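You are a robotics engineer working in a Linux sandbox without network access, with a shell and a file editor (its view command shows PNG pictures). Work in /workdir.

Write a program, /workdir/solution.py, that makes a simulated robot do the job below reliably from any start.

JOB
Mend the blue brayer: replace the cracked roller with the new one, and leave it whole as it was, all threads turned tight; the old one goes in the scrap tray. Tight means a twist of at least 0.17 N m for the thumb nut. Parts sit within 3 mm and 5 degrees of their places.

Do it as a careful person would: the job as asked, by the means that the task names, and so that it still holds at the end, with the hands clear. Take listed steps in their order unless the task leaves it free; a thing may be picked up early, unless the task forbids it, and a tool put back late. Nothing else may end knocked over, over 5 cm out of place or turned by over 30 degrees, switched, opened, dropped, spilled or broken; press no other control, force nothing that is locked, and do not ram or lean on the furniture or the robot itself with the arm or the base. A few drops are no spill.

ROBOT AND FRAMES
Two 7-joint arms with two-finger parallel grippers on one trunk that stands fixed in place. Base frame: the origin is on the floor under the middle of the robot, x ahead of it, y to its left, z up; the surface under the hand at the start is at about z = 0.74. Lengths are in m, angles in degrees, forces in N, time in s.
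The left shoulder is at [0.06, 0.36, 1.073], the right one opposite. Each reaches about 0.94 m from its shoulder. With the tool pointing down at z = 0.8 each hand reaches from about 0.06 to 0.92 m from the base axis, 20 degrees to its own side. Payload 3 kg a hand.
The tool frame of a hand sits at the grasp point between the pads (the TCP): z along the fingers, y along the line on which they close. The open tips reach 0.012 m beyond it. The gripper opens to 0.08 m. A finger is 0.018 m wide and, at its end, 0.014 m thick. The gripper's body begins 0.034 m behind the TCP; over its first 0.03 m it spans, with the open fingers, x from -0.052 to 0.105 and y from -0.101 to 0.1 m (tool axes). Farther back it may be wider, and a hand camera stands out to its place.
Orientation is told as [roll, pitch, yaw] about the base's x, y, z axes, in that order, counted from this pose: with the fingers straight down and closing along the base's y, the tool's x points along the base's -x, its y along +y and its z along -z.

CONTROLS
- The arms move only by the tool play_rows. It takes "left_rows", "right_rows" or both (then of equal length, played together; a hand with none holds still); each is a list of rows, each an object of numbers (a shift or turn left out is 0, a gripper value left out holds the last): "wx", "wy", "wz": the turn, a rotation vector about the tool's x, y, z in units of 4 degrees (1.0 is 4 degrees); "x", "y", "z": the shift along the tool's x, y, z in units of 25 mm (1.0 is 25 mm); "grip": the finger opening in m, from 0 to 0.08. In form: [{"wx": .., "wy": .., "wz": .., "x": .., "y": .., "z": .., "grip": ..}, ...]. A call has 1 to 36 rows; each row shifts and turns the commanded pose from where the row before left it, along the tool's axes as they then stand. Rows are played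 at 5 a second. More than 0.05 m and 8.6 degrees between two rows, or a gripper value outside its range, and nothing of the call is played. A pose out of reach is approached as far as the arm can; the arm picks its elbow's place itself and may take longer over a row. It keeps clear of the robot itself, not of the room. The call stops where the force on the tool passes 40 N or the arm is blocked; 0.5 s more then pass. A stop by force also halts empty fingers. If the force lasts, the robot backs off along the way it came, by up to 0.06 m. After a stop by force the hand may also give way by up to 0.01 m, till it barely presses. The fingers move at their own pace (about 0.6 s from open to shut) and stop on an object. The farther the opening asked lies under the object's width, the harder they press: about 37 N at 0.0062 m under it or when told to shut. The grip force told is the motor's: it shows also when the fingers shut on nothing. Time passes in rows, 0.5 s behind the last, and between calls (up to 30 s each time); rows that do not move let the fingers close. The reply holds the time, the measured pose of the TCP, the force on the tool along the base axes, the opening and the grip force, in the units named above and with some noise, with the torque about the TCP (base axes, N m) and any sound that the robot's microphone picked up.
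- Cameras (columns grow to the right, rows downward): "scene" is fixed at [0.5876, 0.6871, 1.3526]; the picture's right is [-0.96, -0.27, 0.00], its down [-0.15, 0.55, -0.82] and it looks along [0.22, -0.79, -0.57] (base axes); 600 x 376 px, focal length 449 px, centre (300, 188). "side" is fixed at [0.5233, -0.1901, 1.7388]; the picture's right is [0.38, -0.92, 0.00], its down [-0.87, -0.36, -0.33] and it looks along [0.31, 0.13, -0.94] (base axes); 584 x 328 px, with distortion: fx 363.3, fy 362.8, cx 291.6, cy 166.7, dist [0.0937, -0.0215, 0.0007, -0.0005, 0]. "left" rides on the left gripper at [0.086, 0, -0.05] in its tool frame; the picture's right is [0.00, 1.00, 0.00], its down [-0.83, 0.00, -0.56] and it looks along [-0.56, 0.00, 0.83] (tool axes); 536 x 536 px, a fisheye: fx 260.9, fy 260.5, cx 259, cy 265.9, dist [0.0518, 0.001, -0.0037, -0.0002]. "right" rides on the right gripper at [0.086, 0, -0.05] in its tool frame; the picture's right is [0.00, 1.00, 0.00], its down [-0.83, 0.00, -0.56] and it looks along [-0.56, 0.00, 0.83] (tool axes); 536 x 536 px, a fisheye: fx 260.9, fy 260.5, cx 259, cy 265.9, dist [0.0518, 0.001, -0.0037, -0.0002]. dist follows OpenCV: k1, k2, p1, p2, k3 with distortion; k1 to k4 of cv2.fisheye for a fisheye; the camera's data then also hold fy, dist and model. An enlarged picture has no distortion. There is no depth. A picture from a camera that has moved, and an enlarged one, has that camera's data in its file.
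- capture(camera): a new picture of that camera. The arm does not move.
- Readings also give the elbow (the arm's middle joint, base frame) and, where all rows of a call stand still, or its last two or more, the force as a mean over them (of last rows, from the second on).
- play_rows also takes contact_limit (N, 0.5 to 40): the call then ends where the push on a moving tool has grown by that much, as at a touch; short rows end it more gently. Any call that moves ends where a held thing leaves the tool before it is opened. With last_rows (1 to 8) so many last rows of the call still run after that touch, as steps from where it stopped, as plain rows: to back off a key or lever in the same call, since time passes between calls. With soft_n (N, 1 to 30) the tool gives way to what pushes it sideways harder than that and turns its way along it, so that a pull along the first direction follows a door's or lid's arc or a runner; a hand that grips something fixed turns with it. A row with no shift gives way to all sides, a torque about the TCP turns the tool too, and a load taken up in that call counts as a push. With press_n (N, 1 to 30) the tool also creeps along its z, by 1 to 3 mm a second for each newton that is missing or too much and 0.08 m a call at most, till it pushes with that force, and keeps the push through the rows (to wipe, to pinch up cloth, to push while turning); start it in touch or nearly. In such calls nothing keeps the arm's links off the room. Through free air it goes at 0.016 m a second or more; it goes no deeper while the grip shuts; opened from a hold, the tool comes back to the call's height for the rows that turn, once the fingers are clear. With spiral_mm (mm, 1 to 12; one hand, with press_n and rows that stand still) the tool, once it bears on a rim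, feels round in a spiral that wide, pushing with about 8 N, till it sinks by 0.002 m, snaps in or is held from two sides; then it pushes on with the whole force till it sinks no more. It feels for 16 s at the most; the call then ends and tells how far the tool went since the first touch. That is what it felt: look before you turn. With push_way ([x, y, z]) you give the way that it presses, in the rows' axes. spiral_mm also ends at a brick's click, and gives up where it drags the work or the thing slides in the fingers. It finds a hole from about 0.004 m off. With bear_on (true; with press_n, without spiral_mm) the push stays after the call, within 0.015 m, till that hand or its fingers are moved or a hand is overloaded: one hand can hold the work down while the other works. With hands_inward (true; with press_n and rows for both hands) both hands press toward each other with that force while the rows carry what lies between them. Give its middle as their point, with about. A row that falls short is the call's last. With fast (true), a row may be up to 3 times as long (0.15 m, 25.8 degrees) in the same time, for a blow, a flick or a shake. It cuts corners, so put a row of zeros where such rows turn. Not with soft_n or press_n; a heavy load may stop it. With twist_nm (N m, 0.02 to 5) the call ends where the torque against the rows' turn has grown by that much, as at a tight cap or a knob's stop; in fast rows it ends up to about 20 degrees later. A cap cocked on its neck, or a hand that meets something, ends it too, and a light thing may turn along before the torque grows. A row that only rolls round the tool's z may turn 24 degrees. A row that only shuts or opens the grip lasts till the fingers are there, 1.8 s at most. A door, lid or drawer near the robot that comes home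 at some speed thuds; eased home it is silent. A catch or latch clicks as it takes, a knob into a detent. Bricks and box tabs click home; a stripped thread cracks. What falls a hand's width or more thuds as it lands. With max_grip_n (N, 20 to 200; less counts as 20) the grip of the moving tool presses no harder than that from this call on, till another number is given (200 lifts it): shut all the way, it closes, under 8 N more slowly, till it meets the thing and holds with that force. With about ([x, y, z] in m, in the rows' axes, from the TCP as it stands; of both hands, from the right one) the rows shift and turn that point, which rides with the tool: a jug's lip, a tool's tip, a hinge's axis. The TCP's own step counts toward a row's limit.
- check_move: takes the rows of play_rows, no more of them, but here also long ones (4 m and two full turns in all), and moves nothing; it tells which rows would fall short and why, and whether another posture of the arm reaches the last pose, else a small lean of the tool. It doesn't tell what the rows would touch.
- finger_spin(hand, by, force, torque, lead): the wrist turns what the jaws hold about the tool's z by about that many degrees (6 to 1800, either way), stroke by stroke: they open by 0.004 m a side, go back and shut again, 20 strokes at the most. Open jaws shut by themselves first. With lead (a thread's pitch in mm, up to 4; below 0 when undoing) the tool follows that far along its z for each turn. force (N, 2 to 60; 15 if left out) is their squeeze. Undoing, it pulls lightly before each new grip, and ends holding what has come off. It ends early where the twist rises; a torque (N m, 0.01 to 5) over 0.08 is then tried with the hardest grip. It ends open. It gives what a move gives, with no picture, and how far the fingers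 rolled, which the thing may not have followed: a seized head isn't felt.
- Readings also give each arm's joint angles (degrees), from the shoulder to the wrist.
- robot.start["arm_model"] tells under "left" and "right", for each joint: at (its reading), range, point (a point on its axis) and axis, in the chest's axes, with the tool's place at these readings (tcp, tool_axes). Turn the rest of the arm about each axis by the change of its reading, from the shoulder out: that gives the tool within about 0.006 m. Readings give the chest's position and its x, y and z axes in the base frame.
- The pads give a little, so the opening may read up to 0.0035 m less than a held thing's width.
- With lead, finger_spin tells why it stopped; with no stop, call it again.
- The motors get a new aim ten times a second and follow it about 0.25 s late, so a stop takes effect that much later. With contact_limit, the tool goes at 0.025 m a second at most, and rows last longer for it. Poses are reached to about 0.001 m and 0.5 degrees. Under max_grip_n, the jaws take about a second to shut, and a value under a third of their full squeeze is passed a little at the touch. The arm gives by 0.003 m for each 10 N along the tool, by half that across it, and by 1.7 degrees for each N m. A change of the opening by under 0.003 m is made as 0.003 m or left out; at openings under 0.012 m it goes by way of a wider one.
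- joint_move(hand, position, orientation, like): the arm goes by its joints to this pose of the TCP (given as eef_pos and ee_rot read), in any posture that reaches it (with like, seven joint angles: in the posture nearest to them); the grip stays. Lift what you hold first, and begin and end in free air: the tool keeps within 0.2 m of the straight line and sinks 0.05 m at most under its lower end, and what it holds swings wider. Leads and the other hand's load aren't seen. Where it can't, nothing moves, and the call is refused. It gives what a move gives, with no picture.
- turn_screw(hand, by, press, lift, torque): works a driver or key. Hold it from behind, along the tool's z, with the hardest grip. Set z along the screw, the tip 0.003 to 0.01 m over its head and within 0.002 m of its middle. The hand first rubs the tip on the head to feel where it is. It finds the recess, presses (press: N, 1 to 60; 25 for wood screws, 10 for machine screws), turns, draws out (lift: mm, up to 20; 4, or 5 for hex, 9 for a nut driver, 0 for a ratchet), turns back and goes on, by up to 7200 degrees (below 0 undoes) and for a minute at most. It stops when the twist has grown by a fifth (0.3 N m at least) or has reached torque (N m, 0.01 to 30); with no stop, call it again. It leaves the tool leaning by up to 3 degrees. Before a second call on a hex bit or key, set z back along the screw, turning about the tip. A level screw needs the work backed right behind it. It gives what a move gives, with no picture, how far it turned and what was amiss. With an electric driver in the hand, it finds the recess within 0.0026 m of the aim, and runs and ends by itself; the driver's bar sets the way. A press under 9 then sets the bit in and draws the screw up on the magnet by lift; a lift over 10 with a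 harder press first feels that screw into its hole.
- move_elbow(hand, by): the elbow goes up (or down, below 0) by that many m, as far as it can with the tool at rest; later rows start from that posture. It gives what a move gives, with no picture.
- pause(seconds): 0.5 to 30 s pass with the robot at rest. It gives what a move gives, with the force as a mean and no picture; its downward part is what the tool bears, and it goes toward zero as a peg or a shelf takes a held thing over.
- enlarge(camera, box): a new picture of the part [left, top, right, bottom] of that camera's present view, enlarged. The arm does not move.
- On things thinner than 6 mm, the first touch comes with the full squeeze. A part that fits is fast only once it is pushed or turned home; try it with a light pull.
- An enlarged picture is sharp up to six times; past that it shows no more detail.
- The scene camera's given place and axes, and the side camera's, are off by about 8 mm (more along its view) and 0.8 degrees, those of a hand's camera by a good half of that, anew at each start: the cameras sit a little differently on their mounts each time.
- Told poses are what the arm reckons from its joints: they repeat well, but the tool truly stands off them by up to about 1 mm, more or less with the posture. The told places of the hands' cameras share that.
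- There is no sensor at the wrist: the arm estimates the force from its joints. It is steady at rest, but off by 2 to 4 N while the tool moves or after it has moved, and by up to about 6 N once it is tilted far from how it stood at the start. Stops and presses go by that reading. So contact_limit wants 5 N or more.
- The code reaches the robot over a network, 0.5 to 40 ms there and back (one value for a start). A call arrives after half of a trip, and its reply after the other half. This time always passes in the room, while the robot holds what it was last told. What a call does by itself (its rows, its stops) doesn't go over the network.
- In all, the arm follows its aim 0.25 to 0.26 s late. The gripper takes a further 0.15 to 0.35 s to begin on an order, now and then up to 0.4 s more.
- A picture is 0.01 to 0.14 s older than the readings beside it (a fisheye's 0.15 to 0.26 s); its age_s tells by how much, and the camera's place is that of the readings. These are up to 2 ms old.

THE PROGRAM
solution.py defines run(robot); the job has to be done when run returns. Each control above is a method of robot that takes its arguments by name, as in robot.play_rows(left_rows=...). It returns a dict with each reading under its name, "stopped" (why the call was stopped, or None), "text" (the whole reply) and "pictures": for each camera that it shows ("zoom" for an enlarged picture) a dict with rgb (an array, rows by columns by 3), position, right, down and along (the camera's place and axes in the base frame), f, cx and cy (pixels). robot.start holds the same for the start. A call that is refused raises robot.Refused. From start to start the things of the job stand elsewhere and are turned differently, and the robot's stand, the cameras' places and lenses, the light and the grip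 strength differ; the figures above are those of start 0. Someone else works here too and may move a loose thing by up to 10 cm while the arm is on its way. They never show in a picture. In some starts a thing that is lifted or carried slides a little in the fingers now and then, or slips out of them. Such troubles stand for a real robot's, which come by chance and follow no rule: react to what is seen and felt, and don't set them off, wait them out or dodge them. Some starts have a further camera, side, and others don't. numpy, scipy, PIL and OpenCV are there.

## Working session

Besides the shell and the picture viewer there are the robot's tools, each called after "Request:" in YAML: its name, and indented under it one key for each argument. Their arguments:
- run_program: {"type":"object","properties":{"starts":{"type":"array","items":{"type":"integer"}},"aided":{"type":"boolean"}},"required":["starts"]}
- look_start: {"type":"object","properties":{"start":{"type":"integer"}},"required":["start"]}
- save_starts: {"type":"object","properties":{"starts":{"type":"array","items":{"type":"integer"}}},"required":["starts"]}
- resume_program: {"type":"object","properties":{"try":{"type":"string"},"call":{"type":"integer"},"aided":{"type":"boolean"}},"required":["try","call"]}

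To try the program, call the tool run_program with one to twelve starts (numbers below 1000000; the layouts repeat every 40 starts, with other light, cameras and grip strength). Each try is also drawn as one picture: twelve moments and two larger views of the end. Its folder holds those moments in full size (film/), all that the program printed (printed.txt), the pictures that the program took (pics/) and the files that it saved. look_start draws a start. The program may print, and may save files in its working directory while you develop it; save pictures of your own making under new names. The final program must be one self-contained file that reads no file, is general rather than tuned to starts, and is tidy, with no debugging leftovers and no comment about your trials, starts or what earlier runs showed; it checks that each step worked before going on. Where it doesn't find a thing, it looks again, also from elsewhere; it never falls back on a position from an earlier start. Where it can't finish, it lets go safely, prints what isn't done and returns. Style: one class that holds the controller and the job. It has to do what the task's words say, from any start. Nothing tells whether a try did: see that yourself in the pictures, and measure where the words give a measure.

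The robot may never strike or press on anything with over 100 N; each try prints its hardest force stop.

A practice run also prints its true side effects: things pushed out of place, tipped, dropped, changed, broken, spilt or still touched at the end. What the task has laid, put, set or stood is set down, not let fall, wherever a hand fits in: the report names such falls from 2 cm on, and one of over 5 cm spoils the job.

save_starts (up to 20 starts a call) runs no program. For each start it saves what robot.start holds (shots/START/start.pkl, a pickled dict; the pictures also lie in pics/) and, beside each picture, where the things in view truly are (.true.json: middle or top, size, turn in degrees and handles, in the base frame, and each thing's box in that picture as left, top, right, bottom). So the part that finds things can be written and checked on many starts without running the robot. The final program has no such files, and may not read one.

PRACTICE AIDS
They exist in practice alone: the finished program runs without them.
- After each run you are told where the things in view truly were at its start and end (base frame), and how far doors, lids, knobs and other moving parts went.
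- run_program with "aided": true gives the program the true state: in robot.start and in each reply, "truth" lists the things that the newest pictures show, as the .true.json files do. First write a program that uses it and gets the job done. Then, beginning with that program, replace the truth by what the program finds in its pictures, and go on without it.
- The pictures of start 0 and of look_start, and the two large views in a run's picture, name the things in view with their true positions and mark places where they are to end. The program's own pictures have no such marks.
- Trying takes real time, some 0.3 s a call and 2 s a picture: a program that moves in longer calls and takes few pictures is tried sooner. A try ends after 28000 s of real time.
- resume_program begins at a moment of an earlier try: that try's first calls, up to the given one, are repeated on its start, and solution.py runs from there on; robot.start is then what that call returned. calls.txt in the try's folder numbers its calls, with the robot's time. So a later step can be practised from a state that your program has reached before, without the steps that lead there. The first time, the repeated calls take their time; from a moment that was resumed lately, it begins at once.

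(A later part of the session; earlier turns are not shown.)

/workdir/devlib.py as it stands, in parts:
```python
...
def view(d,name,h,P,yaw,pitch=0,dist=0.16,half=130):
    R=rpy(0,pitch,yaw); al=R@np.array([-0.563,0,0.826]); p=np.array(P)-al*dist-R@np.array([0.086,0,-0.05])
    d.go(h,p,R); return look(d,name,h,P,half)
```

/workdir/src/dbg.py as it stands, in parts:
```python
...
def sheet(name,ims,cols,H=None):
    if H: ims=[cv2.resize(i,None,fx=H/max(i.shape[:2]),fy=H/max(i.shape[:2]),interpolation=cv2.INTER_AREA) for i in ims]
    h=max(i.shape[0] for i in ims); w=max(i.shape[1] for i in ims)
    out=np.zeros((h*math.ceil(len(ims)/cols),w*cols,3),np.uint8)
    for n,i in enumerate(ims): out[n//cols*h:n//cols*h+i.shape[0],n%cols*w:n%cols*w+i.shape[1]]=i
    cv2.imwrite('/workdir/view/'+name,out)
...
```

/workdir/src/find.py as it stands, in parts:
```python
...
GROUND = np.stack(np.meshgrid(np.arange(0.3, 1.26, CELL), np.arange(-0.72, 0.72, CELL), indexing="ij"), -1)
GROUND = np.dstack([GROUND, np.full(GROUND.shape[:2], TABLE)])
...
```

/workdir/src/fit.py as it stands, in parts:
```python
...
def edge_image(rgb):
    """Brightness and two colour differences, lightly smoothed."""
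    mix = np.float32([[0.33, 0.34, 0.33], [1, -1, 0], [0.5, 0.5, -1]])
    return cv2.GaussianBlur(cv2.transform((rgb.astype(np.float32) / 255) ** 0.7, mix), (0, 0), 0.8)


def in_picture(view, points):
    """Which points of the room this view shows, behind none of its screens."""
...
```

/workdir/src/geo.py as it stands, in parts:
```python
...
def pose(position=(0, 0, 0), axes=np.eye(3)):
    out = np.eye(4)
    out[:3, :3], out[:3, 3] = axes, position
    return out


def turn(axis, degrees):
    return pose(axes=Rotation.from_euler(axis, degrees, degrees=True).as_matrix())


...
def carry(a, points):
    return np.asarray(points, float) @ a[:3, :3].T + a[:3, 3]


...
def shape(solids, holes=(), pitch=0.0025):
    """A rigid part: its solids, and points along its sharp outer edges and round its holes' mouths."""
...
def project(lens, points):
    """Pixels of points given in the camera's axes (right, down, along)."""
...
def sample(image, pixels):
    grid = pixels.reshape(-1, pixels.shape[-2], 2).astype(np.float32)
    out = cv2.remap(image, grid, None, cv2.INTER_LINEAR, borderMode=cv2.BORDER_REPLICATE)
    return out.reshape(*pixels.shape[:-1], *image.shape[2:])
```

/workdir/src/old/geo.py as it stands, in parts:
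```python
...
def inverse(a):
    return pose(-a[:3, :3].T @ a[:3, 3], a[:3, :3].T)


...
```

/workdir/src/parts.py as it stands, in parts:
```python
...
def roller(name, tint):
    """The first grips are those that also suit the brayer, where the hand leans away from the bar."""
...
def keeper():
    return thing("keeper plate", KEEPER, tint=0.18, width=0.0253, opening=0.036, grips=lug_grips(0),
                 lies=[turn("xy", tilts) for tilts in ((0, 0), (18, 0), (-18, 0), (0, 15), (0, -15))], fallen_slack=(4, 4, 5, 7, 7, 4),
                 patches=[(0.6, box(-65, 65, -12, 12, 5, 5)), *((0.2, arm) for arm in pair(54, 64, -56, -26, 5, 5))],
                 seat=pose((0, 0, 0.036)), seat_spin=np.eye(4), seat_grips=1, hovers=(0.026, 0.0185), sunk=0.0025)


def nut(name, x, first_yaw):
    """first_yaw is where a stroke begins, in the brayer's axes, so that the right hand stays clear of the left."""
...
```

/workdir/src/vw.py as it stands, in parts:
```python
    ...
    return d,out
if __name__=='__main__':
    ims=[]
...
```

```bash
cd /workdir/runs; ls */*_fallen.pkl | tr '\n' ' '; echo; ls -d 028* 029* | tr '\n' ' '; echo; for d in 032_start218 032_start229; do echo "## $d"; grep -n -A22 "retrieve$" $d/log.txt | cut -c1-190; done | head -120
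```

```text
029_start121/v023_146_nearthumbnut_fallen.pkl 029_start121/v039_256_keeperplate_fallen.pkl 029_start121/v043_288_keeperplate_fallen.pkl 029_start121/v054_373_crackedroller_fallen.pkl 029_start121/v056_387_crackedroller_fallen.pkl 029_start121/v061_427_newroller_fallen.pkl 029_start121/v085_581_nearthumbnut_fallen.pkl 029_start121/v112_714_nearthumbnut_fallen.pkl 029_start121/v114_728_nearthumbnut_fallen.pkl 029_start121/v116_742_nearthumbnut_fallen.pkl 029_start121/v118_756_nearthumbnut_fallen.pkl 029_start121/v120_770_nearthumbnut_fallen.pkl 029_start121/v122_784_nearthumbnut_fallen.pkl 029_start121/v124_798_nearthumbnut_fallen.pkl 029_start121/v126_812_nearthumbnut_fallen.pkl 029_start123/v032_201_farthumbnut_fallen.pkl 029_start123/v039_258_keeperplate_fallen.pkl 029_start123/v043_287_keeperplate_fallen.pkl 029_start123/v057_371_crackedroller_fallen.pkl 029_start123/v059_385_crackedroller_fallen.pkl 029_start123/v068_449_newroller_fallen.pkl 029_start123/v092_604_nearthumbnut_fallen.pkl 029_start123/v094_618_nearthumbnut_fallen.pkl 029_start123/v096_632_nearthumbnut_fallen.pkl 029_start128/v023_142_nearthumbnut_fallen.pkl 029_start128/v026_172_nearthumbnut_fallen.pkl 029_start128/v028_186_nearthumbnut_fallen.pkl 029_start128/v030_198_nearthumbnut_fallen.pkl 029_start128/v032_212_nearthumbnut_fallen.pkl 029_start128/v034_226_nearthumbnut_fallen.pkl 029_start128/v036_240_nearthumbnut_fallen.pkl 029_start128/v038_254_nearthumbnut_fallen.pkl 029_start128/v040_268_nearthumbnut_fallen.pkl 029_start128/v042_280_nearthumbnut_fallen.pkl 029_start128/v045_298_nearthumbnut_fallen.pkl 029_start128/v047_312_nearthumbnut_fallen.pkl 029_start128/v049_324_nearthumbnut_fallen.pkl 029_start128/v051_336_nearthumbnut_fallen.pkl 029_start128/v053_350_nearthumbnut_fallen.pkl 029_start128/v055_364_nearthumbnut_fallen.pkl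 029_start128/v057_378_nearthumbnut_fallen.pkl 029_start128/v059_392_nearthumbnut_fallen.pkl 029_start128/v061_404_nearthumbnut_fallen.pkl 029_start128/v064_422_nearthumbnut_fallen.pkl 029_start128/v067_440_nearthumbnut_fallen.pkl 029_start128/v070_458_nearthumbnut_fallen.pkl 029_start136/v023_144_nearthumbnut_fallen.pkl 029_start136/v025_158_nearthumbnut_fallen.pkl 029_start145/v023_144_nearthumbnut_fallen.pkl 029_start145/v025_158_nearthumbnut_fallen.pkl 029_start145/v027_172_nearthumbnut_fallen.pkl 029_start145/v029_186_nearthumbnut_fallen.pkl 029_start145/v031_200_nearthumbnut_fallen.pkl 029_start145/v034_218_nearthumbnut_fallen.pkl 029_start145/v036_232_nearthumbnut_fallen.pkl 029_start145/v038_246_nearthumbnut_fallen.pkl 029_start145/v040_256_nearthumbnut_fallen.pkl 029_start145/v042_270_nearthumbnut_fallen.pkl 029_start145/v044_284_nearthumbnut_fallen.pkl 029_start145/v046_298_nearthumbnut_fallen.pkl 029_start145/v048_312_nearthumbnut_fallen.pkl 029_start145/v050_326_nearthumbnut_fallen.pkl 029_start145/v052_340_nearthumbnut_fallen.pkl 029_start154/v017_93_newroller_fallen.pkl 029_start154/v034_211_nearthumbnut_fallen.pkl 029_start154/v037_235_nearthumbnut_fallen.pkl 029_start154/v053_346_keeperplate_fallen.pkl 029_start154/v057_378_keeperplate_fallen.pkl 029_start154/v059_392_keeperplate_fallen.pkl 029_start154/v061_406_keeperplate_fallen.pkl 029_start154/v070_479_crackedroller_fallen.pkl 029_start154/v107_700_farthumbnut_fallen.pkl 029_start154/v109_714_farthumbnut_fallen.pkl 029_start154/v111_718_farthumbnut_fallen.pkl 029_start154/v113_732_farthumbnut_fallen.pkl 029_start154/v115_746_farthumbnut_fallen.pkl 029_start154/v117_760_farthumbnut_fallen.pkl 029_start154/v119_774_farthumbnut_fallen.pkl 029_start154/v121_788_farthumbnut_fallen.pkl 029_start154/v123_796_farthumbnut_fallen.pkl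 029_start154/v125_810_farthumbnut_fallen.pkl 029_start162/v013_70_newroller_fallen.pkl 029_start162/v029_190_nearthumbnut_fallen.pkl 029_start162/v032_216_nearthumbnut_fallen.pkl 029_start162/v045_307_farthumbnut_fallen.pkl 029_start162/v048_331_farthumbnut_fallen.pkl 029_start162/v057_395_keeperplate_fallen.pkl 029_start162/v061_416_keeperplate_fallen.pkl 029_start162/v066_438_keeperplate_fallen.pkl 032_start218/v030_179_nearthumbnut_fallen.pkl 032_start229/v023_143_nearthumbnut_fallen.pkl 032_start229/v045_298_crackedroller_fallen.pkl 032_start229/v047_312_crackedroller_fallen.pkl 032_start229/v062_408_keeperplate_fallen.pkl 
028_start122 028_start124 028_start126 028_start131 028_start138 028_start139 028_start157 028_start160 029_start121 029_start123 029_start128 029_start136 029_start145 029_start154 029_start162 029_start197 
## 032_start218
78: 160  296.4   retrieve
79- 162  298.8    find near thumb nut
80- 179  325.1     spot right near thumb nut True [ 695.9 -308.3  735.3][-0.9 -0.7  0. ] err[ 1.8 -2.2 -4.7] yaw 0.0/-97.0 tilt 0 cpu 10.4 [0.79, 0.77, 0.55, 0.55, 0.42, 0.39, 0.39, 0.39]
81- 179  325.1   retrieve -> False
82- 179  325.1  lay -> False
83- 179  325.1  take near thumb nut Way(right,[ 695.7 -308.   756.8][-179.1    0.7 -180. ])
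84- 182  330.0   match near thumb nut 1 True share [0.68] step [-0.4  2.7  3.6  0.4  0.7 -0. ] err[ 1.5  0.6 -1.2] yaw -0.0/-97.0 tilt 0
85- 186  335.2    ease right [ 695.5 -305.3  760.3][-179.6    0.   180. ] -> 0.0009 gaps 0.0504 0.036 F [0.1, -1.4, -0.1]
86- 187  336.2   close_on right [ 695.5 -305.3  760.3][-179.6    0.   180. ] -> True gaps 0.0504 0.0238 F [0.2, -1.8, -0.2]
87- 187  336.2  take -> True
88- 187  336.2  lay [ 694. -339.  740.][0. 0. 0.]
89- 190  338.7   match near thumb nut 1 True share [0.65] step [-0.2  0.3  0.2  0.3 -0.5 -0. ] err[ 0.8  0.3 -0.2] yaw -0.0/-97.0 tilt 1
90- 193  341.0   steer miss 3 [-0.6 -0.3  0.2 -0.2  0.2 -0. ]
91- 194  342.1   ease right [ 694.4 -339.2  759.8][-179.7   -0.5  180. ] -> 0.0012 gaps 0.0504 0.0238 F [0.0, 0.4, 1.3]
92- 198  345.6   match near thumb nut 1 True share [0.69] step [-0.9  0.5 -0.   0.   0.   0. ] err[ 0.1  0.5 -0. ] yaw 0.0/-97.0 tilt 0
93- 198  345.6  lay -> True
94- 198  345.6 =========== STEP 3 cpu 35 [-6.6, 12.8, -5.4, 120.8, 1.3, 46.6, -12.9] [-0.2, 37.1, 2.2, 107.1, -3.0, 36.2, 3.9]
95- 198  345.6 unscrew far thumb nut
96- 198  345.6  reach_nut far thumb nut
97- 198  345.6   choose_bench -> [ 713.2 -131.1  740. ][ -0.    0.  -10.5] gaps 0.0504 0.0356 F [0.4, -0.5, -1.9]
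98- 202  352.6   match brayer 1 True share [0.6, 0.6] step [ 1.4 -1.5  0.  -0.   0.   0.5] err[-0.4 -2.5  0. ] yaw -10.0/-10.0 tilt 0
99- 204  357.9    ease left [735.2 -14.7 759.5][-180.   14.   80.] -> 0.0011 gaps 0.0504 0.0356 F [0.4, -0.2, -1.3]
100- 205  359.5   close_on left [735.2 -14.7 759.5][-180.   14.   80.] -> True gaps 0.0274 0.0356 F [0.4, -0.1, -1.3]
## 032_start229
54: 124  241.2   retrieve
55- 126  243.6    find near thumb nut
56- 143  270.6     spot right near thumb nut True [642.  -34.1 777.4][0.3 0.1 0. ] err[ 0.1  1.9 -3.6] yaw 0.0/-18.0 tilt 0 cpu 10.4 [0.77, 0.74, 0.51, 0.47, 0.44, 0.43, 0.41, 0.41]
57- 143  270.6   retrieve -> False
58- 143  270.6  lay -> False
59- 143  270.6  take near thumb nut Way(right,[642.1 -34.2 798.9][180.   -0.3 120. ])
60- 146  276.8   match near thumb nut 1 True share [0.74] step [ 0.8 -2.7  3.2  0.1  0.2  0. ] err[ 0.9 -0.8 -0.4] yaw 0.0/-18.0 tilt 0
61- 149  279.1    steer miss 3 [-1.  -0.1  1.1  0.1 -0.1  0.2]
62- 150  281.8    ease right [643.  -36.9 802.1][-179.9   -0.5  120. ] -> 0.0015 gaps 0.0504 0.036 F [3.0, 0.2, -1.2]
63- 151  282.9   close_on right [643.  -36.9 802.1][-179.9   -0.5  120. ] -> True gaps 0.0504 0.0237 F [2.8, 0.4, -1.3]
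64- 151  282.9  take -> True
65- 151  282.9  lay [ 643. -337.  740.][0. 0. 0.]
66- 154  290.1   match near thumb nut 1 True share [0.64] step [ 1.3  0.2 -0.  -0.  -0.6 -0. ] err[0.6 0.5 0.5] yaw 0.2/42.0 tilt 0
67- 157  292.3   steer miss 3 [ 0.4  1.3  0.4  0.  -0.4 -0.2]
68- 158  293.7    ! {'contact_limit': 9} stopped in row 3 (right hand): the force on the tool changed by as much as was asked; the commanded pose now lies on the row's line, as far along as 
69- 158  293.7   ease right [ 641.9 -337.2  760. ][ 180.    -0.6 -180. ] -> 0.0016 gaps 0.0504 0.0237 F [-0.5, -1.6, -0.8]
70- 162  297.2   match near thumb nut 1 True share [0.75] step [ 0.1 -0.7 -0.   0.   0.  -0. ] err[ 0.1  0.3 -0. ] yaw -0.0/42.0 tilt 0
71- 162  297.2  lay -> True
72- 162  297.2 =========== STEP 3 cpu 34 [-2.4, 13.0, -9.9, 120.7, 3.0, 46.7, -14.1] [-8.0, 31.0, 9.8, 118.9, -10.1, 31.5, 9.4]
73- 162  297.2 unscrew far thumb nut
74- 162  297.2  reach_nut far thumb nut
75- 162  297.2   choose_bench -> [691.9 -19.5 740. ][-0.  -0.   1.8] gaps 0.0504 0.0357 F [0.2, 0.5, -1.3]
76- 166  303.9   match brayer 1 True share [0.65] step [ 0.2  0.6  0.  -0.   0.   0.1] err[-0.3  0.1  0. ] yaw 1.9/2.0 tilt 0
--
137: 282  541.2   retrieve
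138- 284  543.9    find cracked roller
139- 298  560.7     spot right cracked roller False -  cpu 5.8 [0.42, 0.42, 0.42, 0.41, 0.37, 0.36, 0.36, 0.35]
140- 312  577.5     spot left cracked roller True [648.9 186.9 762.7][ -0.   -0.2 104.5] err[-1.1 -0.1  0.7] yaw 104.5/104.0 tilt 11 cpu 5.3 [0.61, 0.61, 0.61, 0.6, 0.6, 0.6, 0.6, 0.59]
141- 312  577.5   retrieve -> False
142- 312  577.5  scrap -> False
143- 312  577.5  take cracked roller Way(left,[658.  152.1 768.6][180.   -0.2 104.5])
144- 316  582.5   match cracked roller 2 True share [0.71] step [ 0.5 -0.2  0.1  0.   0.2  0. ] err[-1.   0.4  0.8] yaw 104.6/104.0 tilt 11
145- 320  587.7    ease left [658.1 152.6 768.9][180.    0.  104.6] -> 0.0009 gaps 0.0556 0.056 F [1.2, -1.3, -1.2]
146- 321  589.3   close_on left [658.1 152.6 768.9][180.    0.  104.6] -> True gaps 0.0434 0.056 F [1.0, -1.2, -1.2]
147- 321  589.3  take -> True
148- 321  589.3  scrap
149- 327  594.3   match scrap tray 4 True share [0.53, 0.52] step [-3.1 -0.  -0.   0.  -0.  -0. ] err[-4.   0.4 -0. ] yaw 3.2/-87.0 tilt 0
150- 327  594.3   lay [756.  250.4 765.9][-0.  -0.   3.2]
151- 331  597.6    match cracked roller 2 True share [0.78] step [-0.6  0.2  0.6 -0.   0.1 -0.5] err[-1.   0.2  0.2] yaw 2.7/-177.0 tilt 13
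152- 334  599.9    steer miss 3 [-1.1  0.1  0.2 -0.2  0.6 -0.1]
153- 335  601.0    ease left [792.5 252.5 769.8][ 180.     0.1 -176.4] -> 0.0022 gaps 0.0434 0.056 F [0.5, -0.7, -0.8]
154- 340  604.9    match cracked roller 2 True share [0.75] step [-0.3  4.4  0.1 -0.  -0.1  0.1] err[-0.6 -0.2  0. ] yaw 3.3/-177.0 tilt 0
155- 340  604.9   lay -> True
156- 340  604.9  scrap -> True
157- 340  604.9 =========== STEP 6 cpu 63 [9.8, 52.5, -1.9, 76.6, 1.9, 50.5, 11.1] [-15.2, 12.7, 3.3, 121.1, -1.2, 46.3, -11.1]
158- 340  604.9 choose_bench -> [690.9 -19.3 740. ][-0. -0.  2.] gaps 0.0564 0.056 F [0.6, -0.7, -0.9]
159- 344  610.3 match brayer 1 True share [0.67] step [-0.1  0.2 -0.  -0.  -0.  -0.3] err[-0.4 -0.1 -0. ] yaw 1.6/2.0 tilt 0
--
190: 389  661.0   retrieve
191- 391  663.4    find keeper plate
192- 408  689.7     spot right keeper plate True [ 704.8 -426.2  738.6][-0.5 -0.4 -0.3] err[ 1.6 -1.1 -1.2] yaw -0.3/-1.0 tilt 0 cpu 8.7 [0.78, 0.78, 0.78, 0.78, 0.78, 0.78, 0.78, 0.78]
193- 408  689.7   retrieve -> False
194- 408  689.7  insert -> False
195- 408  689.7  choose_bench -> [690.1 -19.2 740. ][-0.  -0.   1.9] gaps 0.0496 0.036 F [-0.2, 1.7, -0.2]
196- 412  697.5  match brayer 1 True share [0.62] step [ 0.3 -0.1  0.  -0.  -0.   0.2] err[-0.1 -0.3 -0. ] yaw 2.1/2.0 tilt 0
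197- 415  703.3   ease left [686.1 100.6 759.5][180.   14.   92.1] -> 0.0011 gaps 0.0496 0.036 F [1.2, 0.4, -1.8]
198- 416  704.6  close_on left [686.1 100.6 759.5][180.   14.   92.1] -> True gaps 0.0274 0.036 F [1.1, 0.5, -1.8]
199- 416  704.6  take keeper plate Way(right,[ 704.6 -430.   759.1][-179.6   -0.5  -90.3])
200- 420  709.0   match keeper plate 2 True share [0.81] step [-1.7  1.3  1.2  0.5  0.4 -0.1] err[-0.1  0.1 -0.2] yaw -0.4/-1.0 tilt 0
201- 424  714.2    ease right [ 703.  -428.9  760.3][180.    0.  -90.4] -> 0.0011 gaps 0.0274 0.036 F [-0.1, 0.5, -0.6]
202- 425  715.4   close_on right [ 703.  -428.9  760.3][180.    0.  -90.4] -> True gaps 0.0274 0.0253 F [0.1, 0.4, -0.6]
203- 425  715.4  take -> True
204- 425  715.4  insert
205- 430  726.2   steer miss 3 [-0.7 -0.2 -0.1 -0.3  0.1  0.1]
206- 433  727.2   match keeper plate 2 True share [0.8] step [-0.2  0.8  1.4  0.   0.   0.2] err[ 0.3  0.9 -0.3] yaw 2.1/2.0 tilt 0
207- 433  727.2   match brayer 2 True share [0.76] step [-0.4 -0.3 -0.  -0.   0.   0.5] err[ 0.1 -0.7 -0. ] yaw 2.6/2.0 tilt 0
208- 436  729.7   steer miss 3 [-0.9 -0.  -0.4  0.2 -0.1  0. ]
209- 439  731.9   steer miss 3 [ 0.8  0.1  0.1  0.2 -0.1  0. ]
210- 442  732.9   match keeper plate 2 True share [0.78] step [-0.1  0.1  0.   0.1  0.  -0. ] err[-0.2  0.8  0.3] yaw 2.6/2.0 tilt 0
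211- 442  732.9   match brayer 2 True share [0.73] step [ 0.1  0.2 -0.   0.   0.   0. ] err[ 0.2 -0.5 -0. ] yaw 2.6/2.0 tilt 0
212- 445  735.3   steer miss 3 [ 0.7 -0.5 -0.4  0.4  0.1  0.1]
```

```bash
cd /workdir/src; cat dbg.py vw.py; cat > t31.py <<'E'
from main import *
from dbg import *
import pickle,glob,sys
def load(f):
    d=pickle.load(open(f,'rb')); V=[]
    for v in d['views']:
        rgb=cv2.imdecode(v['jpg'],1); V.append(SimpleNamespace(lens={**v['lens'],'rgb':rgb},rgb=rgb,image=edge_image(rgb),camera=v['camera'],screens=v['screens'],fingers=v['fingers']))
    return d,V
if __name__=='__main__':
  for f in sorted(glob.glob('../runs/0*/*nut_fallen.pkl')):
    d=pickle.load(open(f,'rb'))
    T=[t for t in d['truth'] or [] if t['name']=='thumb nut']
    print(f[8:30],len(d['views']),np.round(d['views'][0]['camera'][:3,3],2),[(np.round(np.array(t['centre'])*1000).astype(int).tolist(),t['tilt']) for t in T],None if d['place'] is None else np.round(d['place'][:3,3]*1000))
E
python3 t31.py | awk '{k=$1; sub(/\/.*/,"",k); c[k]++; if (c[k]<=7) print}' | cut -c1-170
```

```text
import pickle,sys
import numpy as np, cv2
from geo import *
def load(path,hand='right'):
    d=pickle.load(open(path,'rb')); pic=d['pic']; L=d['last']
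    tool=pose(L[hand+'_eef_pos'],Rotation.from_euler('xyz',L[hand+'_ee_rot'],degrees=True).as_matrix()@DOWN)
    return pic,tool,L[hand+'_finger_gap'],d['truth']
def campose(pic): return pose(pic['position'],np.c_[pic['right'],pic['down'],pic['along']])
from fit import *
import parts
parts.gripper=lambda gap: parts.HAND_SOLIDS+parts.jaws(round(1000*gap)).solids
def mkview(path,hand='right',corr=np.eye(4),screens=()):
    pic,tool,gap,truth=load(path,hand)
    return SimpleNamespace(lens=pic,rgb=pic['rgb'],image=edge_image(pic['rgb']),camera=campose(pic)@corr,screens=[(parts.gripper(gap),tool)]+list(screens),tool=tool,truth=truth)
def overlay(view,items,k=2,crop=None):
    im=cv2.resize(view.rgb[...,::-1],None,fx=k,fy=k,interpolation=cv2.INTER_CUBIC).copy(); allp=[]
    for part,place in items:
        p,t=in_sight(view,part,place)
        px=project(view.lens,carry(inverse(view.camera)@place,p)); allp.append(px)
        for q in px: cv2.circle(im,tuple(np.round(((q+0.5)*k-0.5)*16).astype(int)),16,(0,0,255),-1,cv2.LINE_AA,4)
    if crop and len(np.concatenate(allp)):
        a=np.concatenate(allp)*k; lo=np.maximum(a.min(0)-crop,0).astype(int); hi=(a.max(0)+crop).astype(int); im=im[lo[1]:hi[1],lo[0]:hi[0]]
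    return im
def sheet(name,ims,cols,H=None):
    if H: ims=[cv2.resize(i,None,fx=H/max(i.shape[:2]),fy=H/max(i.shape[:2]),interpolation=cv2.INTER_AREA) for i in ims]
    h=max(i.shape[0] for i in ims); w=max(i.shape[1] for i in ims)
    out=np.zeros((h*math.ceil(len(ims)/cols),w*cols,3),np.uint8)
    for n,i in enumerate(ims): out[n//cols*h:n//cols*h+i.shape[0],n%cols*w:n%cols*w+i.shape[1]]=i
    cv2.imwrite('/workdir/view/'+name,out)
def show(p): return '%s mm  rpy %s'%(np.round(p[:3,3]*1000,2),np.round(Rotation.from_matrix(p[:3,:3]).as_euler('xyz',degrees=True),2))
np.set_printoptions(suppress=True,precision=2,linewidth=200)
"""vw.py out.png cols size files... : overlays of saved views"""
import sys,glob,pickle
from dbg import *
def views_of(f):
    d=pickle.load(open(f,'rb')); out=[]
    for v in d['views']:
        rgb=cv2.imdecode(v['jpg'],1); out.append(SimpleNamespace(lens={**v['lens'],'rgb':rgb},rgb=rgb,image=edge_image(rgb),camera=v['camera'],screens=v['screens'],fingers=v['fingers']))
    return d,out
if __name__=='__main__':
    ims=[]
    for f in sys.argv[4:]:
        d,V=views_of(f)
        for v in V:
            im=overlay(v,[(d['part'],d['place'])] if d['place'] is not None else [],k=2 if int(sys.argv[3])>450 else 1)
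            cv2.putText(im,f.split('start')[-1][:-4]+' %.2f'%max([x[-1] for x in d['fits']]+[0]),(5,20*im.shape[0]//500),0,im.shape[0]/900,(255,0,255),1+im.shape[0]//800); ims.append(im)
    sheet(sys.argv[1],ims,int(sys.argv[2]),int(sys.argv[3]))
029_start121/v023_146_ 6 [ 0.61 -0.2   1.05] [([575, -33, 748], 0), ([674, 98, 789], 0)] [575. -29. 735.]
029_start121/v085_581_ 6 [ 0.61 -0.2   1.05] [([574, -40, 764], 0), ([575, -33, 748], 0)] [574. -36. 752.]
029_start121/v112_714_ 6 [ 0.61 -0.2   1.05] [([466, -32, 8], 179), ([540, -19, 8], 180)] None
029_start121/v114_728_ 6 [0.62 0.2  1.05] [([466, -32, 8], 179), ([540, -19, 8], 180)] None
029_start121/v116_742_ 6 [ 0.57 -0.38  1.03] [([466, -32, 8], 179), ([540, -19, 8], 180)] None
029_start121/v118_756_ 6 [0.58 0.38 1.03] [([466, -32, 8], 179), ([540, -19, 8], 180)] None
029_start121/v120_770_ 6 [ 0.63 -0.06  1.04] [([466, -32, 8], 179), ([540, -19, 8], 180)] None
029_start123/v032_201_ 6 [ 0.61 -0.2   1.05] [([673, -230, 748], 0), ([745, -173, 748], 0)] [ 748. -173.  735.]
029_start123/v092_604_ 6 [ 0.61 -0.2   1.05] [] None
029_start123/v094_618_ 6 [0.62 0.2  1.04] [] None
029_start123/v096_632_ 6 [ 0.57 -0.38  1.03] [] [ 682. -225.  756.]
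029_start128/v023_142_ 6 [ 0.61 -0.2   1.06] [([611, -8, 791], 16), ([712, 38, 789], 0)] [612.  -3. 778.]
029_start128/v026_172_ 6 [ 0.61 -0.2   1.06] [([572, -54, 751], 49), ([712, 38, 789], 0)] None
029_start128/v028_186_ 6 [0.61 0.2  1.05] [([572, -54, 751], 49), ([712, 38, 789], 0)] None
029_start128/v030_198_ 5 [ 0.58 -0.38  1.04] [([572, -54, 751], 49), ([712, 38, 789], 0)] None
029_start128/v032_212_ 6 [0.58 0.38 1.03] [([572, -54, 751], 49), ([712, 38, 789], 0)] None
029_start128/v034_226_ 6 [ 0.64 -0.06  1.05] [([572, -54, 751], 49), ([712, 38, 789], 0)] None
029_start128/v036_240_ 6 [0.64 0.06 1.04] [([572, -54, 751], 49), ([712, 38, 789], 0)] None
029_start136/v023_144_ 6 [ 0.61 -0.2   1.05] [([600, -105, 748], 180), ([733, 10, 789], 0)] None
029_start136/v025_158_ 6 [0.61 0.2  1.05] [([600, -105, 748], 180), ([733, 10, 789], 0)] [ 600. -108.  755.]
029_start145/v023_144_ 6 [ 0.61 -0.2   1.06] [([626, -295, 751], 49), ([746, -180, 789], 0)] None
029_start145/v025_158_ 6 [0.61 0.2  1.06] [([626, -295, 751], 49), ([746, -180, 789], 0)] None
029_start145/v027_172_ 6 [ 0.57 -0.38  1.04] [([626, -295, 751], 49), ([746, -180, 789], 0)] None
029_start145/v029_186_ 6 [0.57 0.38 1.04] [([626, -295, 751], 49), ([746, -180, 789], 0)] None
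029_start145/v031_200_ 6 [ 0.64 -0.06  1.04] [([626, -295, 751], 49), ([746, -180, 789], 0)] [683. 465. 756.]
029_start145/v034_218_ 6 [ 0.61 -0.2   1.06] [([626, -295, 751], 49), ([746, -180, 789], 0)] None
029_start145/v036_232_ 6 [0.61 0.2  1.06] [([626, -295, 751], 49), ([746, -180, 789], 0)] None
029_start154/v034_211_ 6 [ 0.62 -0.2   1.04] [([583, -81, 748], 0), ([703, 17, 789], 0)] [583. -77. 735.]
029_start154/v037_235_ 6 [ 0.62 -0.2   1.04] [([592, -129, 748], 0), ([703, 17, 789], 0)] [ 592. -127.  734.]
029_start154/v107_700_ 6 [ 0.62 -0.2   1.04] [([610, -9, 789], 0), ([708, -13, 800], 0)] None
029_start154/v109_714_ 6 [0.62 0.2  1.05] [([610, -9, 789], 0), ([708, -13, 800], 0)] None
029_start154/v111_718_ 1 [ 0.58 -0.38  1.03] [([610, -9, 789], 0), ([708, -13, 800], 0)] None
029_start154/v113_732_ 6 [0.58 0.38 1.03] [([610, -9, 789], 0), ([708, -13, 800], 0)] None
029_start154/v115_746_ 6 [ 0.64 -0.06  1.03] [([610, -9, 789], 0), ([708, -13, 800], 0)] None
029_start162/v029_190_ 6 [ 0.62 -0.2   1.04] [([730, -249, 748], 0), ([685, -189, 789], 0)] [ 733. -249.  737.]
029_start162/v032_216_ 6 [ 0.62 -0.2   1.04] [([734, -270, 748], 0), ([685, -189, 789], 0)] [ 738. -270.  736.]
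029_start162/v045_307_ 6 [ 0.62 -0.2   1.04] [([734, -276, 748], 0), ([645, -276, 748], 0)] [ 646. -277.  736.]
029_start162/v048_331_ 6 [ 0.62 -0.2   1.04] [([734, -276, 748], 0), ([619, -334, 748], 0)] [ 621. -337.  734.]
032_start218/v030_179_ 6 [ 0.61 -0.2   1.05] [([694, -306, 748], 0), ([764, -140, 789], 0)] [ 696. -308.  735.]
032_start229/v023_143_ 6 [ 0.61 -0.2   1.05] [([642, -36, 789], 0), ([742, -17, 789], 0)] [642. -34. 777.]
```

```bash
cd /workdir/runs; awk '$1>=560 && $1<=716' 029_start121/log.txt | cut -c1-175 | grep -v "steer miss" | head -70; grep calib 029_start121/log.txt | tail -1 | cut -c1-300
```

```text
 560  888.8   INJECTED slip 5 17 [574.9 -12.8 763.7][-0.2  0.3 62.2]
 562  890.6   retrieve
 564  893.1    find near thumb nut
 581  922.8     spot right near thumb nut True [573.9 -36.2 752.5][-0.1 -0.1 -0. ] err[-0.1  3.8 -3.5] yaw -0.0/-48.0 tilt 0 cpu 12.5 [0.7, 0.69, 0.45, 0.43, 0.38, 0.38, 0.36,
 581  922.8   retrieve -> False
 581  922.8  insert -> False
 581  922.8  choose_bench -> [625.1  89.5 740. ][-0.  -0.   9.9] gaps 0.0498 0.036 F [-3.9, -1.0, -0.2]
 585  932.0  match brayer 1 True share [0.54, 0.55] step [-1.3 -0.7 -0.   0.  -0.  -0.3] err[-1.  0.  0.] yaw 9.6/10.0 tilt 0
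 587  937.3   ease left [603.7 208.9 766. ][180.   20.   99.6] -> 0.0008 gaps 0.0498 0.036 F [-2.6, -1.5, 1.3]
 588  938.9  close_on left [603.7 208.9 766. ][180.   20.   99.6] -> True gaps 0.0264 0.036 F [-2.3, -1.9, 1.6]
 588  938.9  take near thumb nut Way(right,[573.9 -36.2 774. ][-179.9   -0.1 -120. ])
 591  943.4   match near thumb nut 1 True share [0.75] step [ 0.7 -1.9  2.4  0.5  0.1  0. ] err[ 0.6  1.8 -1.1] yaw -0.0/-48.0 tilt 0
 595  948.7    ease right [574.6 -38.2 776.4][ 179.8    0.3 -120. ] -> 0.0002 gaps 0.0264 0.036 F [-2.4, 0.8, -1.2]
 596  949.8   close_on right [574.6 -38.2 776.4][ 179.8    0.3 -120. ] -> True gaps 0.0264 0.0238 F [-2.3, 0.8, -1.3]
 596  949.8  take -> True
 596  949.8  insert
 602  956.1   match near thumb nut 1 True share [0.69] step [ 0.4  0.2  0.6 -0.   0.3  0. ] err[-0.2  1.8 -0.1] yaw 99.8/-8.0 tilt 1
 602  956.1   match brayer 1 True share [0.66] step [ 1.2 -0.4 -0.   0.  -0.  -0.2] err[ 0.4 -0.2  0. ] yaw 9.4/10.0 tilt 0
 608  960.2   match near thumb nut 1 True share [0.72] step [ 0.2 -0.3  0.  -0.  -0.  -0. ] err[-0.5  1.9 -0.7] yaw 99.6/-8.0 tilt 0
 608  960.2   match brayer 1 True share [0.71] step [ 0.1  0.6 -0.  -0.   0.  -0.2] err[ 0.5  0.4 -0. ] yaw 9.2/10.0 tilt 0
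 610  974.0   ! {'press_n': 5, 'spiral_mm': 3.0} stopped in row 2 (right hand): it sank and bears again, or is held from two sides; the commanded pose is now the measured one 
 610  974.0   screw_down near thumb nut
 614  979.2     match brayer 1 True share [0.66] step [-3.8 -2.5 -0.   0.   0.  -0.6] err[-0.4  1.4 -0. ] yaw 8.6/8.0 tilt 0
 614  979.2     match near thumb nut 1 True share [0.74] step [ 0.1 -0.2  0.6  0.   0.  -0. ] err[-0.4  1.5 -0.1] yaw 98.6/-90.0 tilt 0
 614  979.2    nut_rise near thumb nut -> 0.0059 gaps 0.0231 0.0314 F [-1.2, 0.4, 1.7]
 618  989.3     ! {'twist_nm': 0.25} stopped in row 4 (left hand): the held thing left the tool; the commanded pose is now the measured one ['stopped in row 4 (left hand): the
 626 1010.5    turn_down near thumb nut 24 -> False gaps 0.0 0.0234 F [-4.8, -3.5, 3.1]
 629 1014.1     match brayer 1 True share [0.51, 0.73] step [-1.1 -1.6 -0.   0.  -0.  -2.9] err[-1.2  0.9 -0. ] yaw 5.8/5.0 tilt 0
 629 1014.1     match near thumb nut 1 True share [0.73] step [ 0.2 -0.3 -1.8  0.   0.   0. ] err[-0.4  0.3  0.1] yaw 95.8/-32.0 tilt 0
 629 1014.1    nut_rise near thumb nut -> 0.0041 gaps 0.0 0.0323 F [-2.9, 0.1, 0.5]
 641 1045.0    turn_down near thumb nut 24 -> False gaps 0.0 0.0234 F [1.3, -2.0, 0.2]
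 644 1048.3     match brayer 1 True share [0.67] step [-1.2 -1.9 -0.   0.   0.  -0.6] err[-1.7 -0.1 -0. ] yaw 5.2/5.0 tilt 0
 644 1048.3     match near thumb nut 1 True share [0.75] step [ 0.3 -0.9 -1.6  0.   0.   0. ] err[ 0.2 -0.1  0.5] yaw 95.2/-35.0 tilt 0
 644 1048.3    nut_rise near thumb nut -> 0.0025 gaps 0.0 0.0314 F [-0.9, 0.1, -0.2]
 656 1098.7    turn_down near thumb nut 8 -> False gaps 0.0 0.0234 F [-1.9, -0.2, 0.4]
 659 1101.9     match brayer 1 False share [0.13, 0.16] step [-0. -0.  0.  0. -0.  0.] err[-12.7  21.9  -0. ] yaw 5.2/-17.0 tilt 0
 659 1101.9     match near thumb nut 1 True share [0.35, 0.75] step [ 0.5  1.8 -2.4 -0.   0.   0. ] err[-0.6  0.9  0.1] yaw 95.2/-36.0 tilt 0
 659 1101.9    nut_rise near thumb nut -> 0.0001 gaps 0.0 0.0314 F [-1.3, -1.1, -0.6]
 661 1108.7     ! {'twist_nm': 0.25} None ['heard: thud, thud'] F [-4.0, -0.4, -0.2] [0.1, -1.7, -3.1] T [0.22, -0.22, 0.21]
 663 1115.7     ! {'twist_nm': 0.25} None ['heard: thud'] F [-1.3, -0.7, -1.8] [-1.1, -2.1, -1.9] T [0.0, -0.14, 0.19]
 669 1139.3     ! {'twist_nm': 0.25} stopped in row 12 (right hand): the torque grew by the amount asked; the commanded pose is now the measured one ['stopped in row 12 (right
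 671 1146.8    turn_down near thumb nut 8 -> False gaps 0.0 0.0 F [-3.9, 1.6, 1.2]
 674 1150.2     match brayer 1 False share [0.02, 0.02] step [-0. -0.  0.  0. -0.  0.] err[213.3 173.9 735. ] yaw 5.2/-125.0 tilt 179
 674 1150.2     match near thumb nut 1 False share [0.03, 0.05] step [ 0. -0.  0.  0.  0.  0.] err[ 30.3  96.6 781.1] yaw 95.2/172.0 tilt 180
 677 1153.1     match brayer 1 False share [0.02, 0.02] step [-0. -0.  0.  0. -0.  0.] err[213.3 173.9 735. ] yaw 5.2/-125.0 tilt 179
 677 1153.1     match near thumb nut 1 False share [0.03, 0.05] step [ 0. -0.  0.  0.  0.  0.] err[ 30.3  96.6 781.1] yaw 95.2/172.0 tilt 180
 680 1156.2     match brayer 1 False share [0.06, 0.08] step [-0. -0.  0.  0. -0.  0.] err[213.3 173.9 735. ] yaw 5.2/-125.0 tilt 179
 680 1156.2     match near thumb nut 1 False share [0.11, 0.22] step [ 0. -0.  0.  0.  0.  0.] err[ 30.3  96.6 781.1] yaw 95.2/172.0 tilt 180
 681 1157.9     find near thumb nut
 684 1163.0      spot right near thumb nut False -  cpu 0.4 []
 687 1167.0      spot right near thumb nut False -  cpu 0.4 []
 690 1171.5      spot right near thumb nut False -  cpu 0.4 []
 693 1175.7      spot right near thumb nut False -  cpu 0.4 []
 696 1180.1      spot right near thumb nut False -  cpu 0.5 []
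 696 1180.1      find near thumb nut
 700 1189.8       joint_move left [-29.4, 13.4, 17.8, 120.8, -5.4, 46.6, -8.2]
 701 1191.0          -> None [-12.0, 12.8, -0.2, 121.0, 0.2, 46.3, -12.3] [0.6197, 0.4799, 0.9497]
 714 1210.1       spot right near thumb nut False -  cpu 12.0 [0.4, 0.37, 0.35, 0.32, 0.3, 0.3, 0.3, 0.29]
  39   55.8 calib right True [-0.3 -5.1 -1. ][-0.5 -0.2 -0.1] [0.67, 0.74, 0.7, 0.67, 0.72, 0.7] err[-0.2  0.3  0. ] yaw -30.0/-30.0 tilt 0 {'front': np.float64(0.5250000000000001), 'right': np.float64(-0.5219999999999998)}
```

```bash
cd /workdir/src; cat > t32.py <<'E'
from t31 import *
ims=[]
for f in ('128/v023','128/v026','145/v023','154/v107','136/v023','123/v092'):
    f=glob.glob('../runs/029_start'+f+'*_fallen.pkl')[0]; d,V=load(f)
    T=[t for t in d['truth'] or [] if t['name']=='thumb nut']
    ims.append(V[0].rgb[...,::-1][60:460,60:460].copy())
    best=None
    for v in V[1:]:
        for t in T[:1] if '154' not in f else T[1:]:
            p=project(v.lens,carry(inverse(v.camera),np.array([t['centre']])))[0]
            if np.all(p>0) and np.all(p<v.rgb.shape[1::-1]): best=v
    ims.append((best or V[1]).rgb[...,::-1].copy())
sheet('f1.png',ims,4,400)
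E
python3 t32.py
```

```text
(no output)
```

View /workdir/view/f1.png

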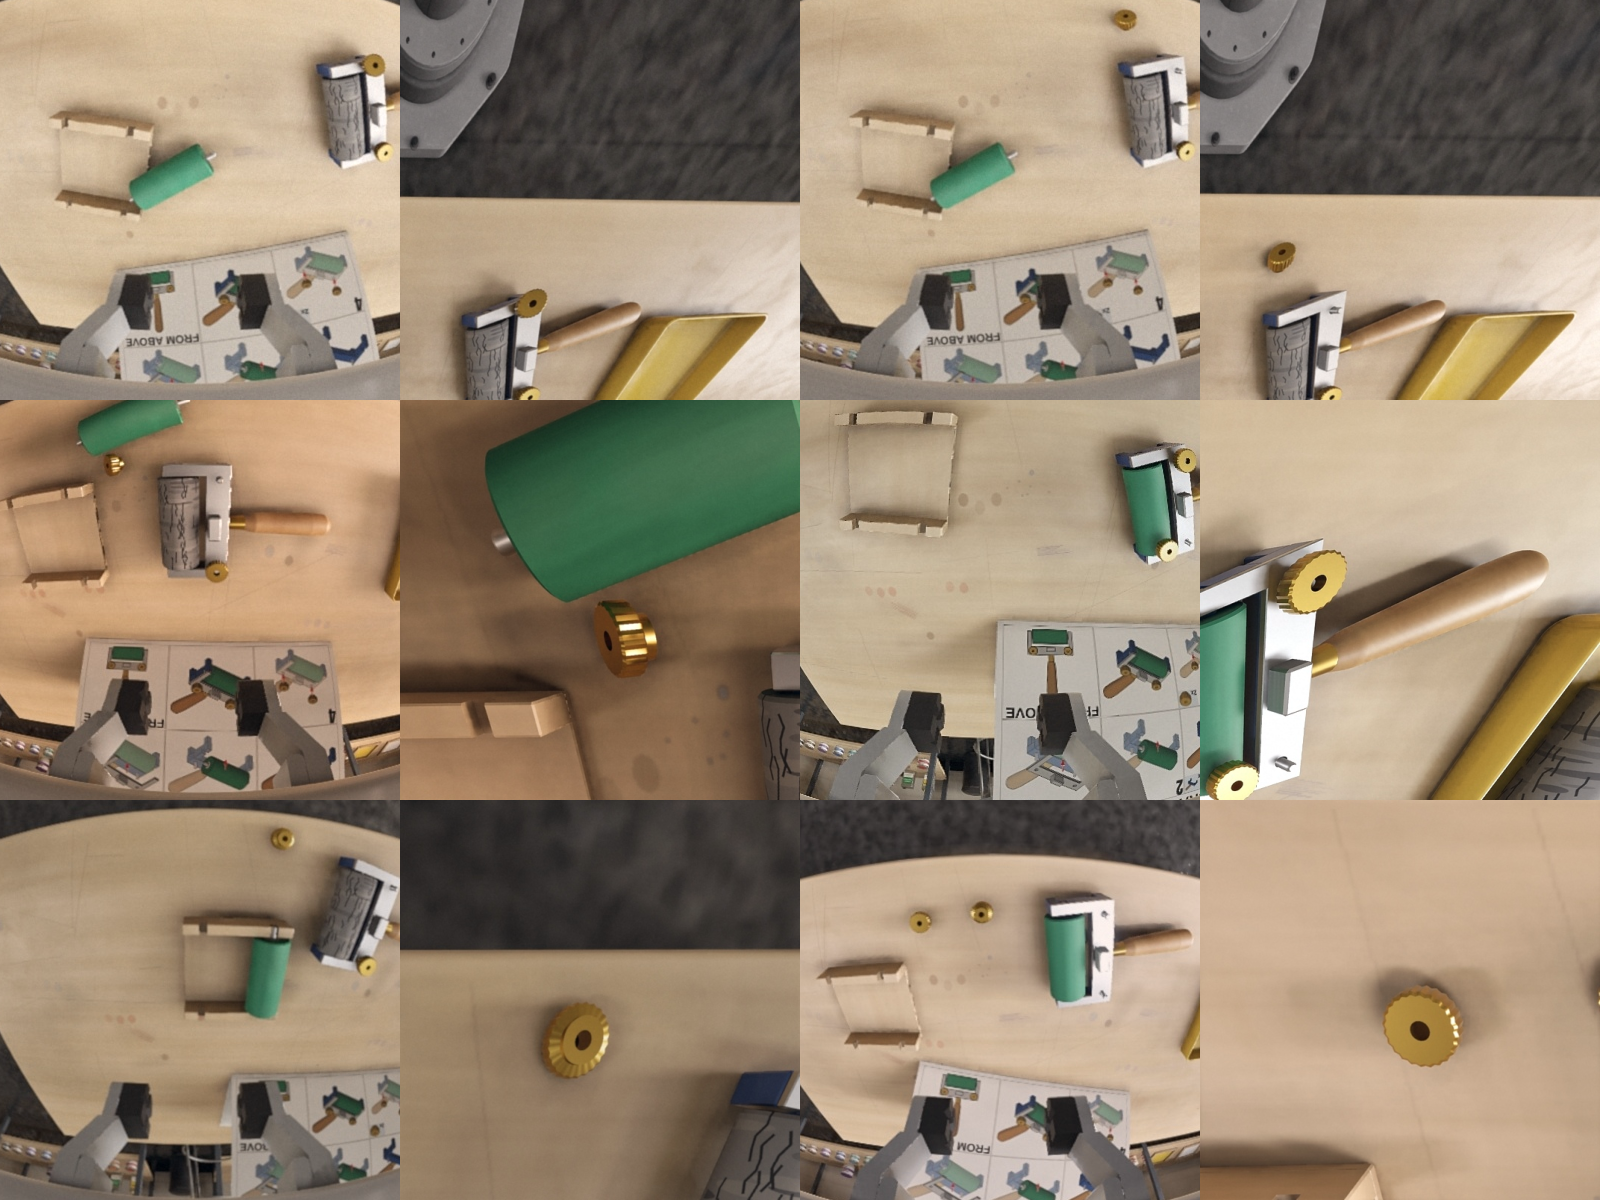

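```bash
cd /workdir/src; cat > t33.py <<'E'
from t31 import *
import collections
items={'thumb nut':nut('n',0,0),'keeper plate':keeper(),'new roller':roller('r',.55),'cracked roller':roller('r',.2)}
def truth_place(t):
    c={'keeper plate':(0,-.022,.010),'thumb nut':(0,0,.008)}.get(t['name'],(0,0,0))
    return pose(t['centre'])@turn('z',t['yaw'])@pose(-np.array(c))
def blue_of(view):
    colour=np.log(cv2.GaussianBlur(view.rgb.astype(np.float32),(0,0),1.0)+8)
    pixels=project(view.lens,carry(inverse(view.camera),GROUND)); c=sample(colour,pixels); seen=in_picture(view,GROUND.reshape(-1,3)).reshape(GROUND.shape[:2])
    span = np.linalg.norm(GROUND - view.camera[:3, 3] - 0.2 * view.camera[:3, 2], axis=-1)[seen]
    nearby = c[seen][span < np.percentile(span, 25)]
    colour-=np.median(nearby[nearby.sum(1) > np.percentile(nearby.sum(1), 40)], axis=0)
    return colour[...,2]-colour[...,0]
if __name__=='__main__':
  S=collections.defaultdict(list); done=collections.Counter()
  for f in sorted(glob.glob('../runs/0[23]*/*_fallen.pkl')+glob.glob('../runs/03*/*roller_spot.pkl')):
    run=f.split('/')[2]; done[run]+=1
    if done[run]>5: continue
    d,V=load(f); v=V[0]; v.screens=v.fingers; B=blue_of(v)
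    def vals(P):
        P=P[in_picture(v,P)]
        return sample(B,project(v.lens,carry(inverse(v.camera),P))[None])[0] if len(P)>10 else None
    for t in d['truth'] or []:
        if 'centre' not in t or math.dist(t['centre'],v.camera[:3,3])>.42: continue
        pl=truth_place(t)
        if t['name'] in items:
            p=items[t['name']].patches; x=vals(carry(pl,p[p[:,3]>0,:3]))
            if x is not None: S[t['name']].append(np.percentile(x,[20,50,80]))
        if t['name']=='brayer frame':
            pl=pose(t['centre'])@turn('z',t['yaw'])@pose((0,-.042,-.026))
            x=vals(carry(pl,np.linspace((0,.04,.0274),(0,.13,.0274),20)))
            if x is not None: S['handle'].append(np.percentile(x,[20,50,80]))
            p=items['keeper plate'].patches; x=vals(carry(pl@pose((0,0,.031)),p[p[:,3]>0,:3]))
            if x is not None: S['frame'].append(np.percentile(x,[20,50,80]))
        if t['name']=='scrap tray':
            x=vals(carry(pl,np.linspace((-.04,-.04,-.011),(.04,.04,-.011),20)))
            if x is not None: S['tray'].append(np.percentile(x,[20,50,80]))
  for k,x in S.items():
    x=np.array(x); print(k,len(x),'median of patch: pct',np.percentile(x[:,1],[0,5,25,50,75,95,100]),'p20',np.percentile(x[:,0],[5,50]),'p80',np.percentile(x[:,2],[50,95]))
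  print(np.sort(np.array(S['frame'])[:,1]))
E
python3 t33.py
```

```text
new roller 28 median of patch: pct [0.43 0.49 0.54 0.57 0.58 0.62 0.68] p20 [0.43 0.52] p80 [0.61 0.69]
keeper plate 35 median of patch: pct [0.03 0.07 0.22 0.23 0.27 0.33 0.35] p20 [-0.01  0.21] p80 [0.25 0.34]
thumb nut 75 median of patch: pct [-0.74 -0.69 -0.63 -0.54 -0.33 -0.02  0.16] p20 [-0.73 -0.59] p80 [-0.47  0.02]
cracked roller 37 median of patch: pct [0.13 0.14 0.18 0.19 0.21 0.24 0.29] p20 [0.06 0.16] p80 [0.2  0.25]
handle 36 median of patch: pct [-0.29 -0.25 -0.19 -0.15 -0.05  0.02  0.08] p20 [-0.28 -0.19] p80 [-0.09  0.05]
frame 35 median of patch: pct [0.22 0.22 0.23 0.27 0.51 0.67 0.81] p20 [0.19 0.23] p80 [0.28 0.75]
tray 9 median of patch: pct [-0.58 -0.54 -0.49 -0.34 -0.26 -0.21 -0.2 ] p20 [-0.58 -0.36] p80 [-0.31 -0.18]
[0.22 0.22 0.22 0.22 0.22 0.22 0.23 0.23 0.23 0.23 0.23 0.23 0.23 0.24 0.24 0.25 0.26 0.27 0.27 0.29 0.29 0.31 0.32 0.35 0.35 0.51 0.52 0.52 0.53 0.56 0.56 0.57 0.65 0.7  0.81]
```

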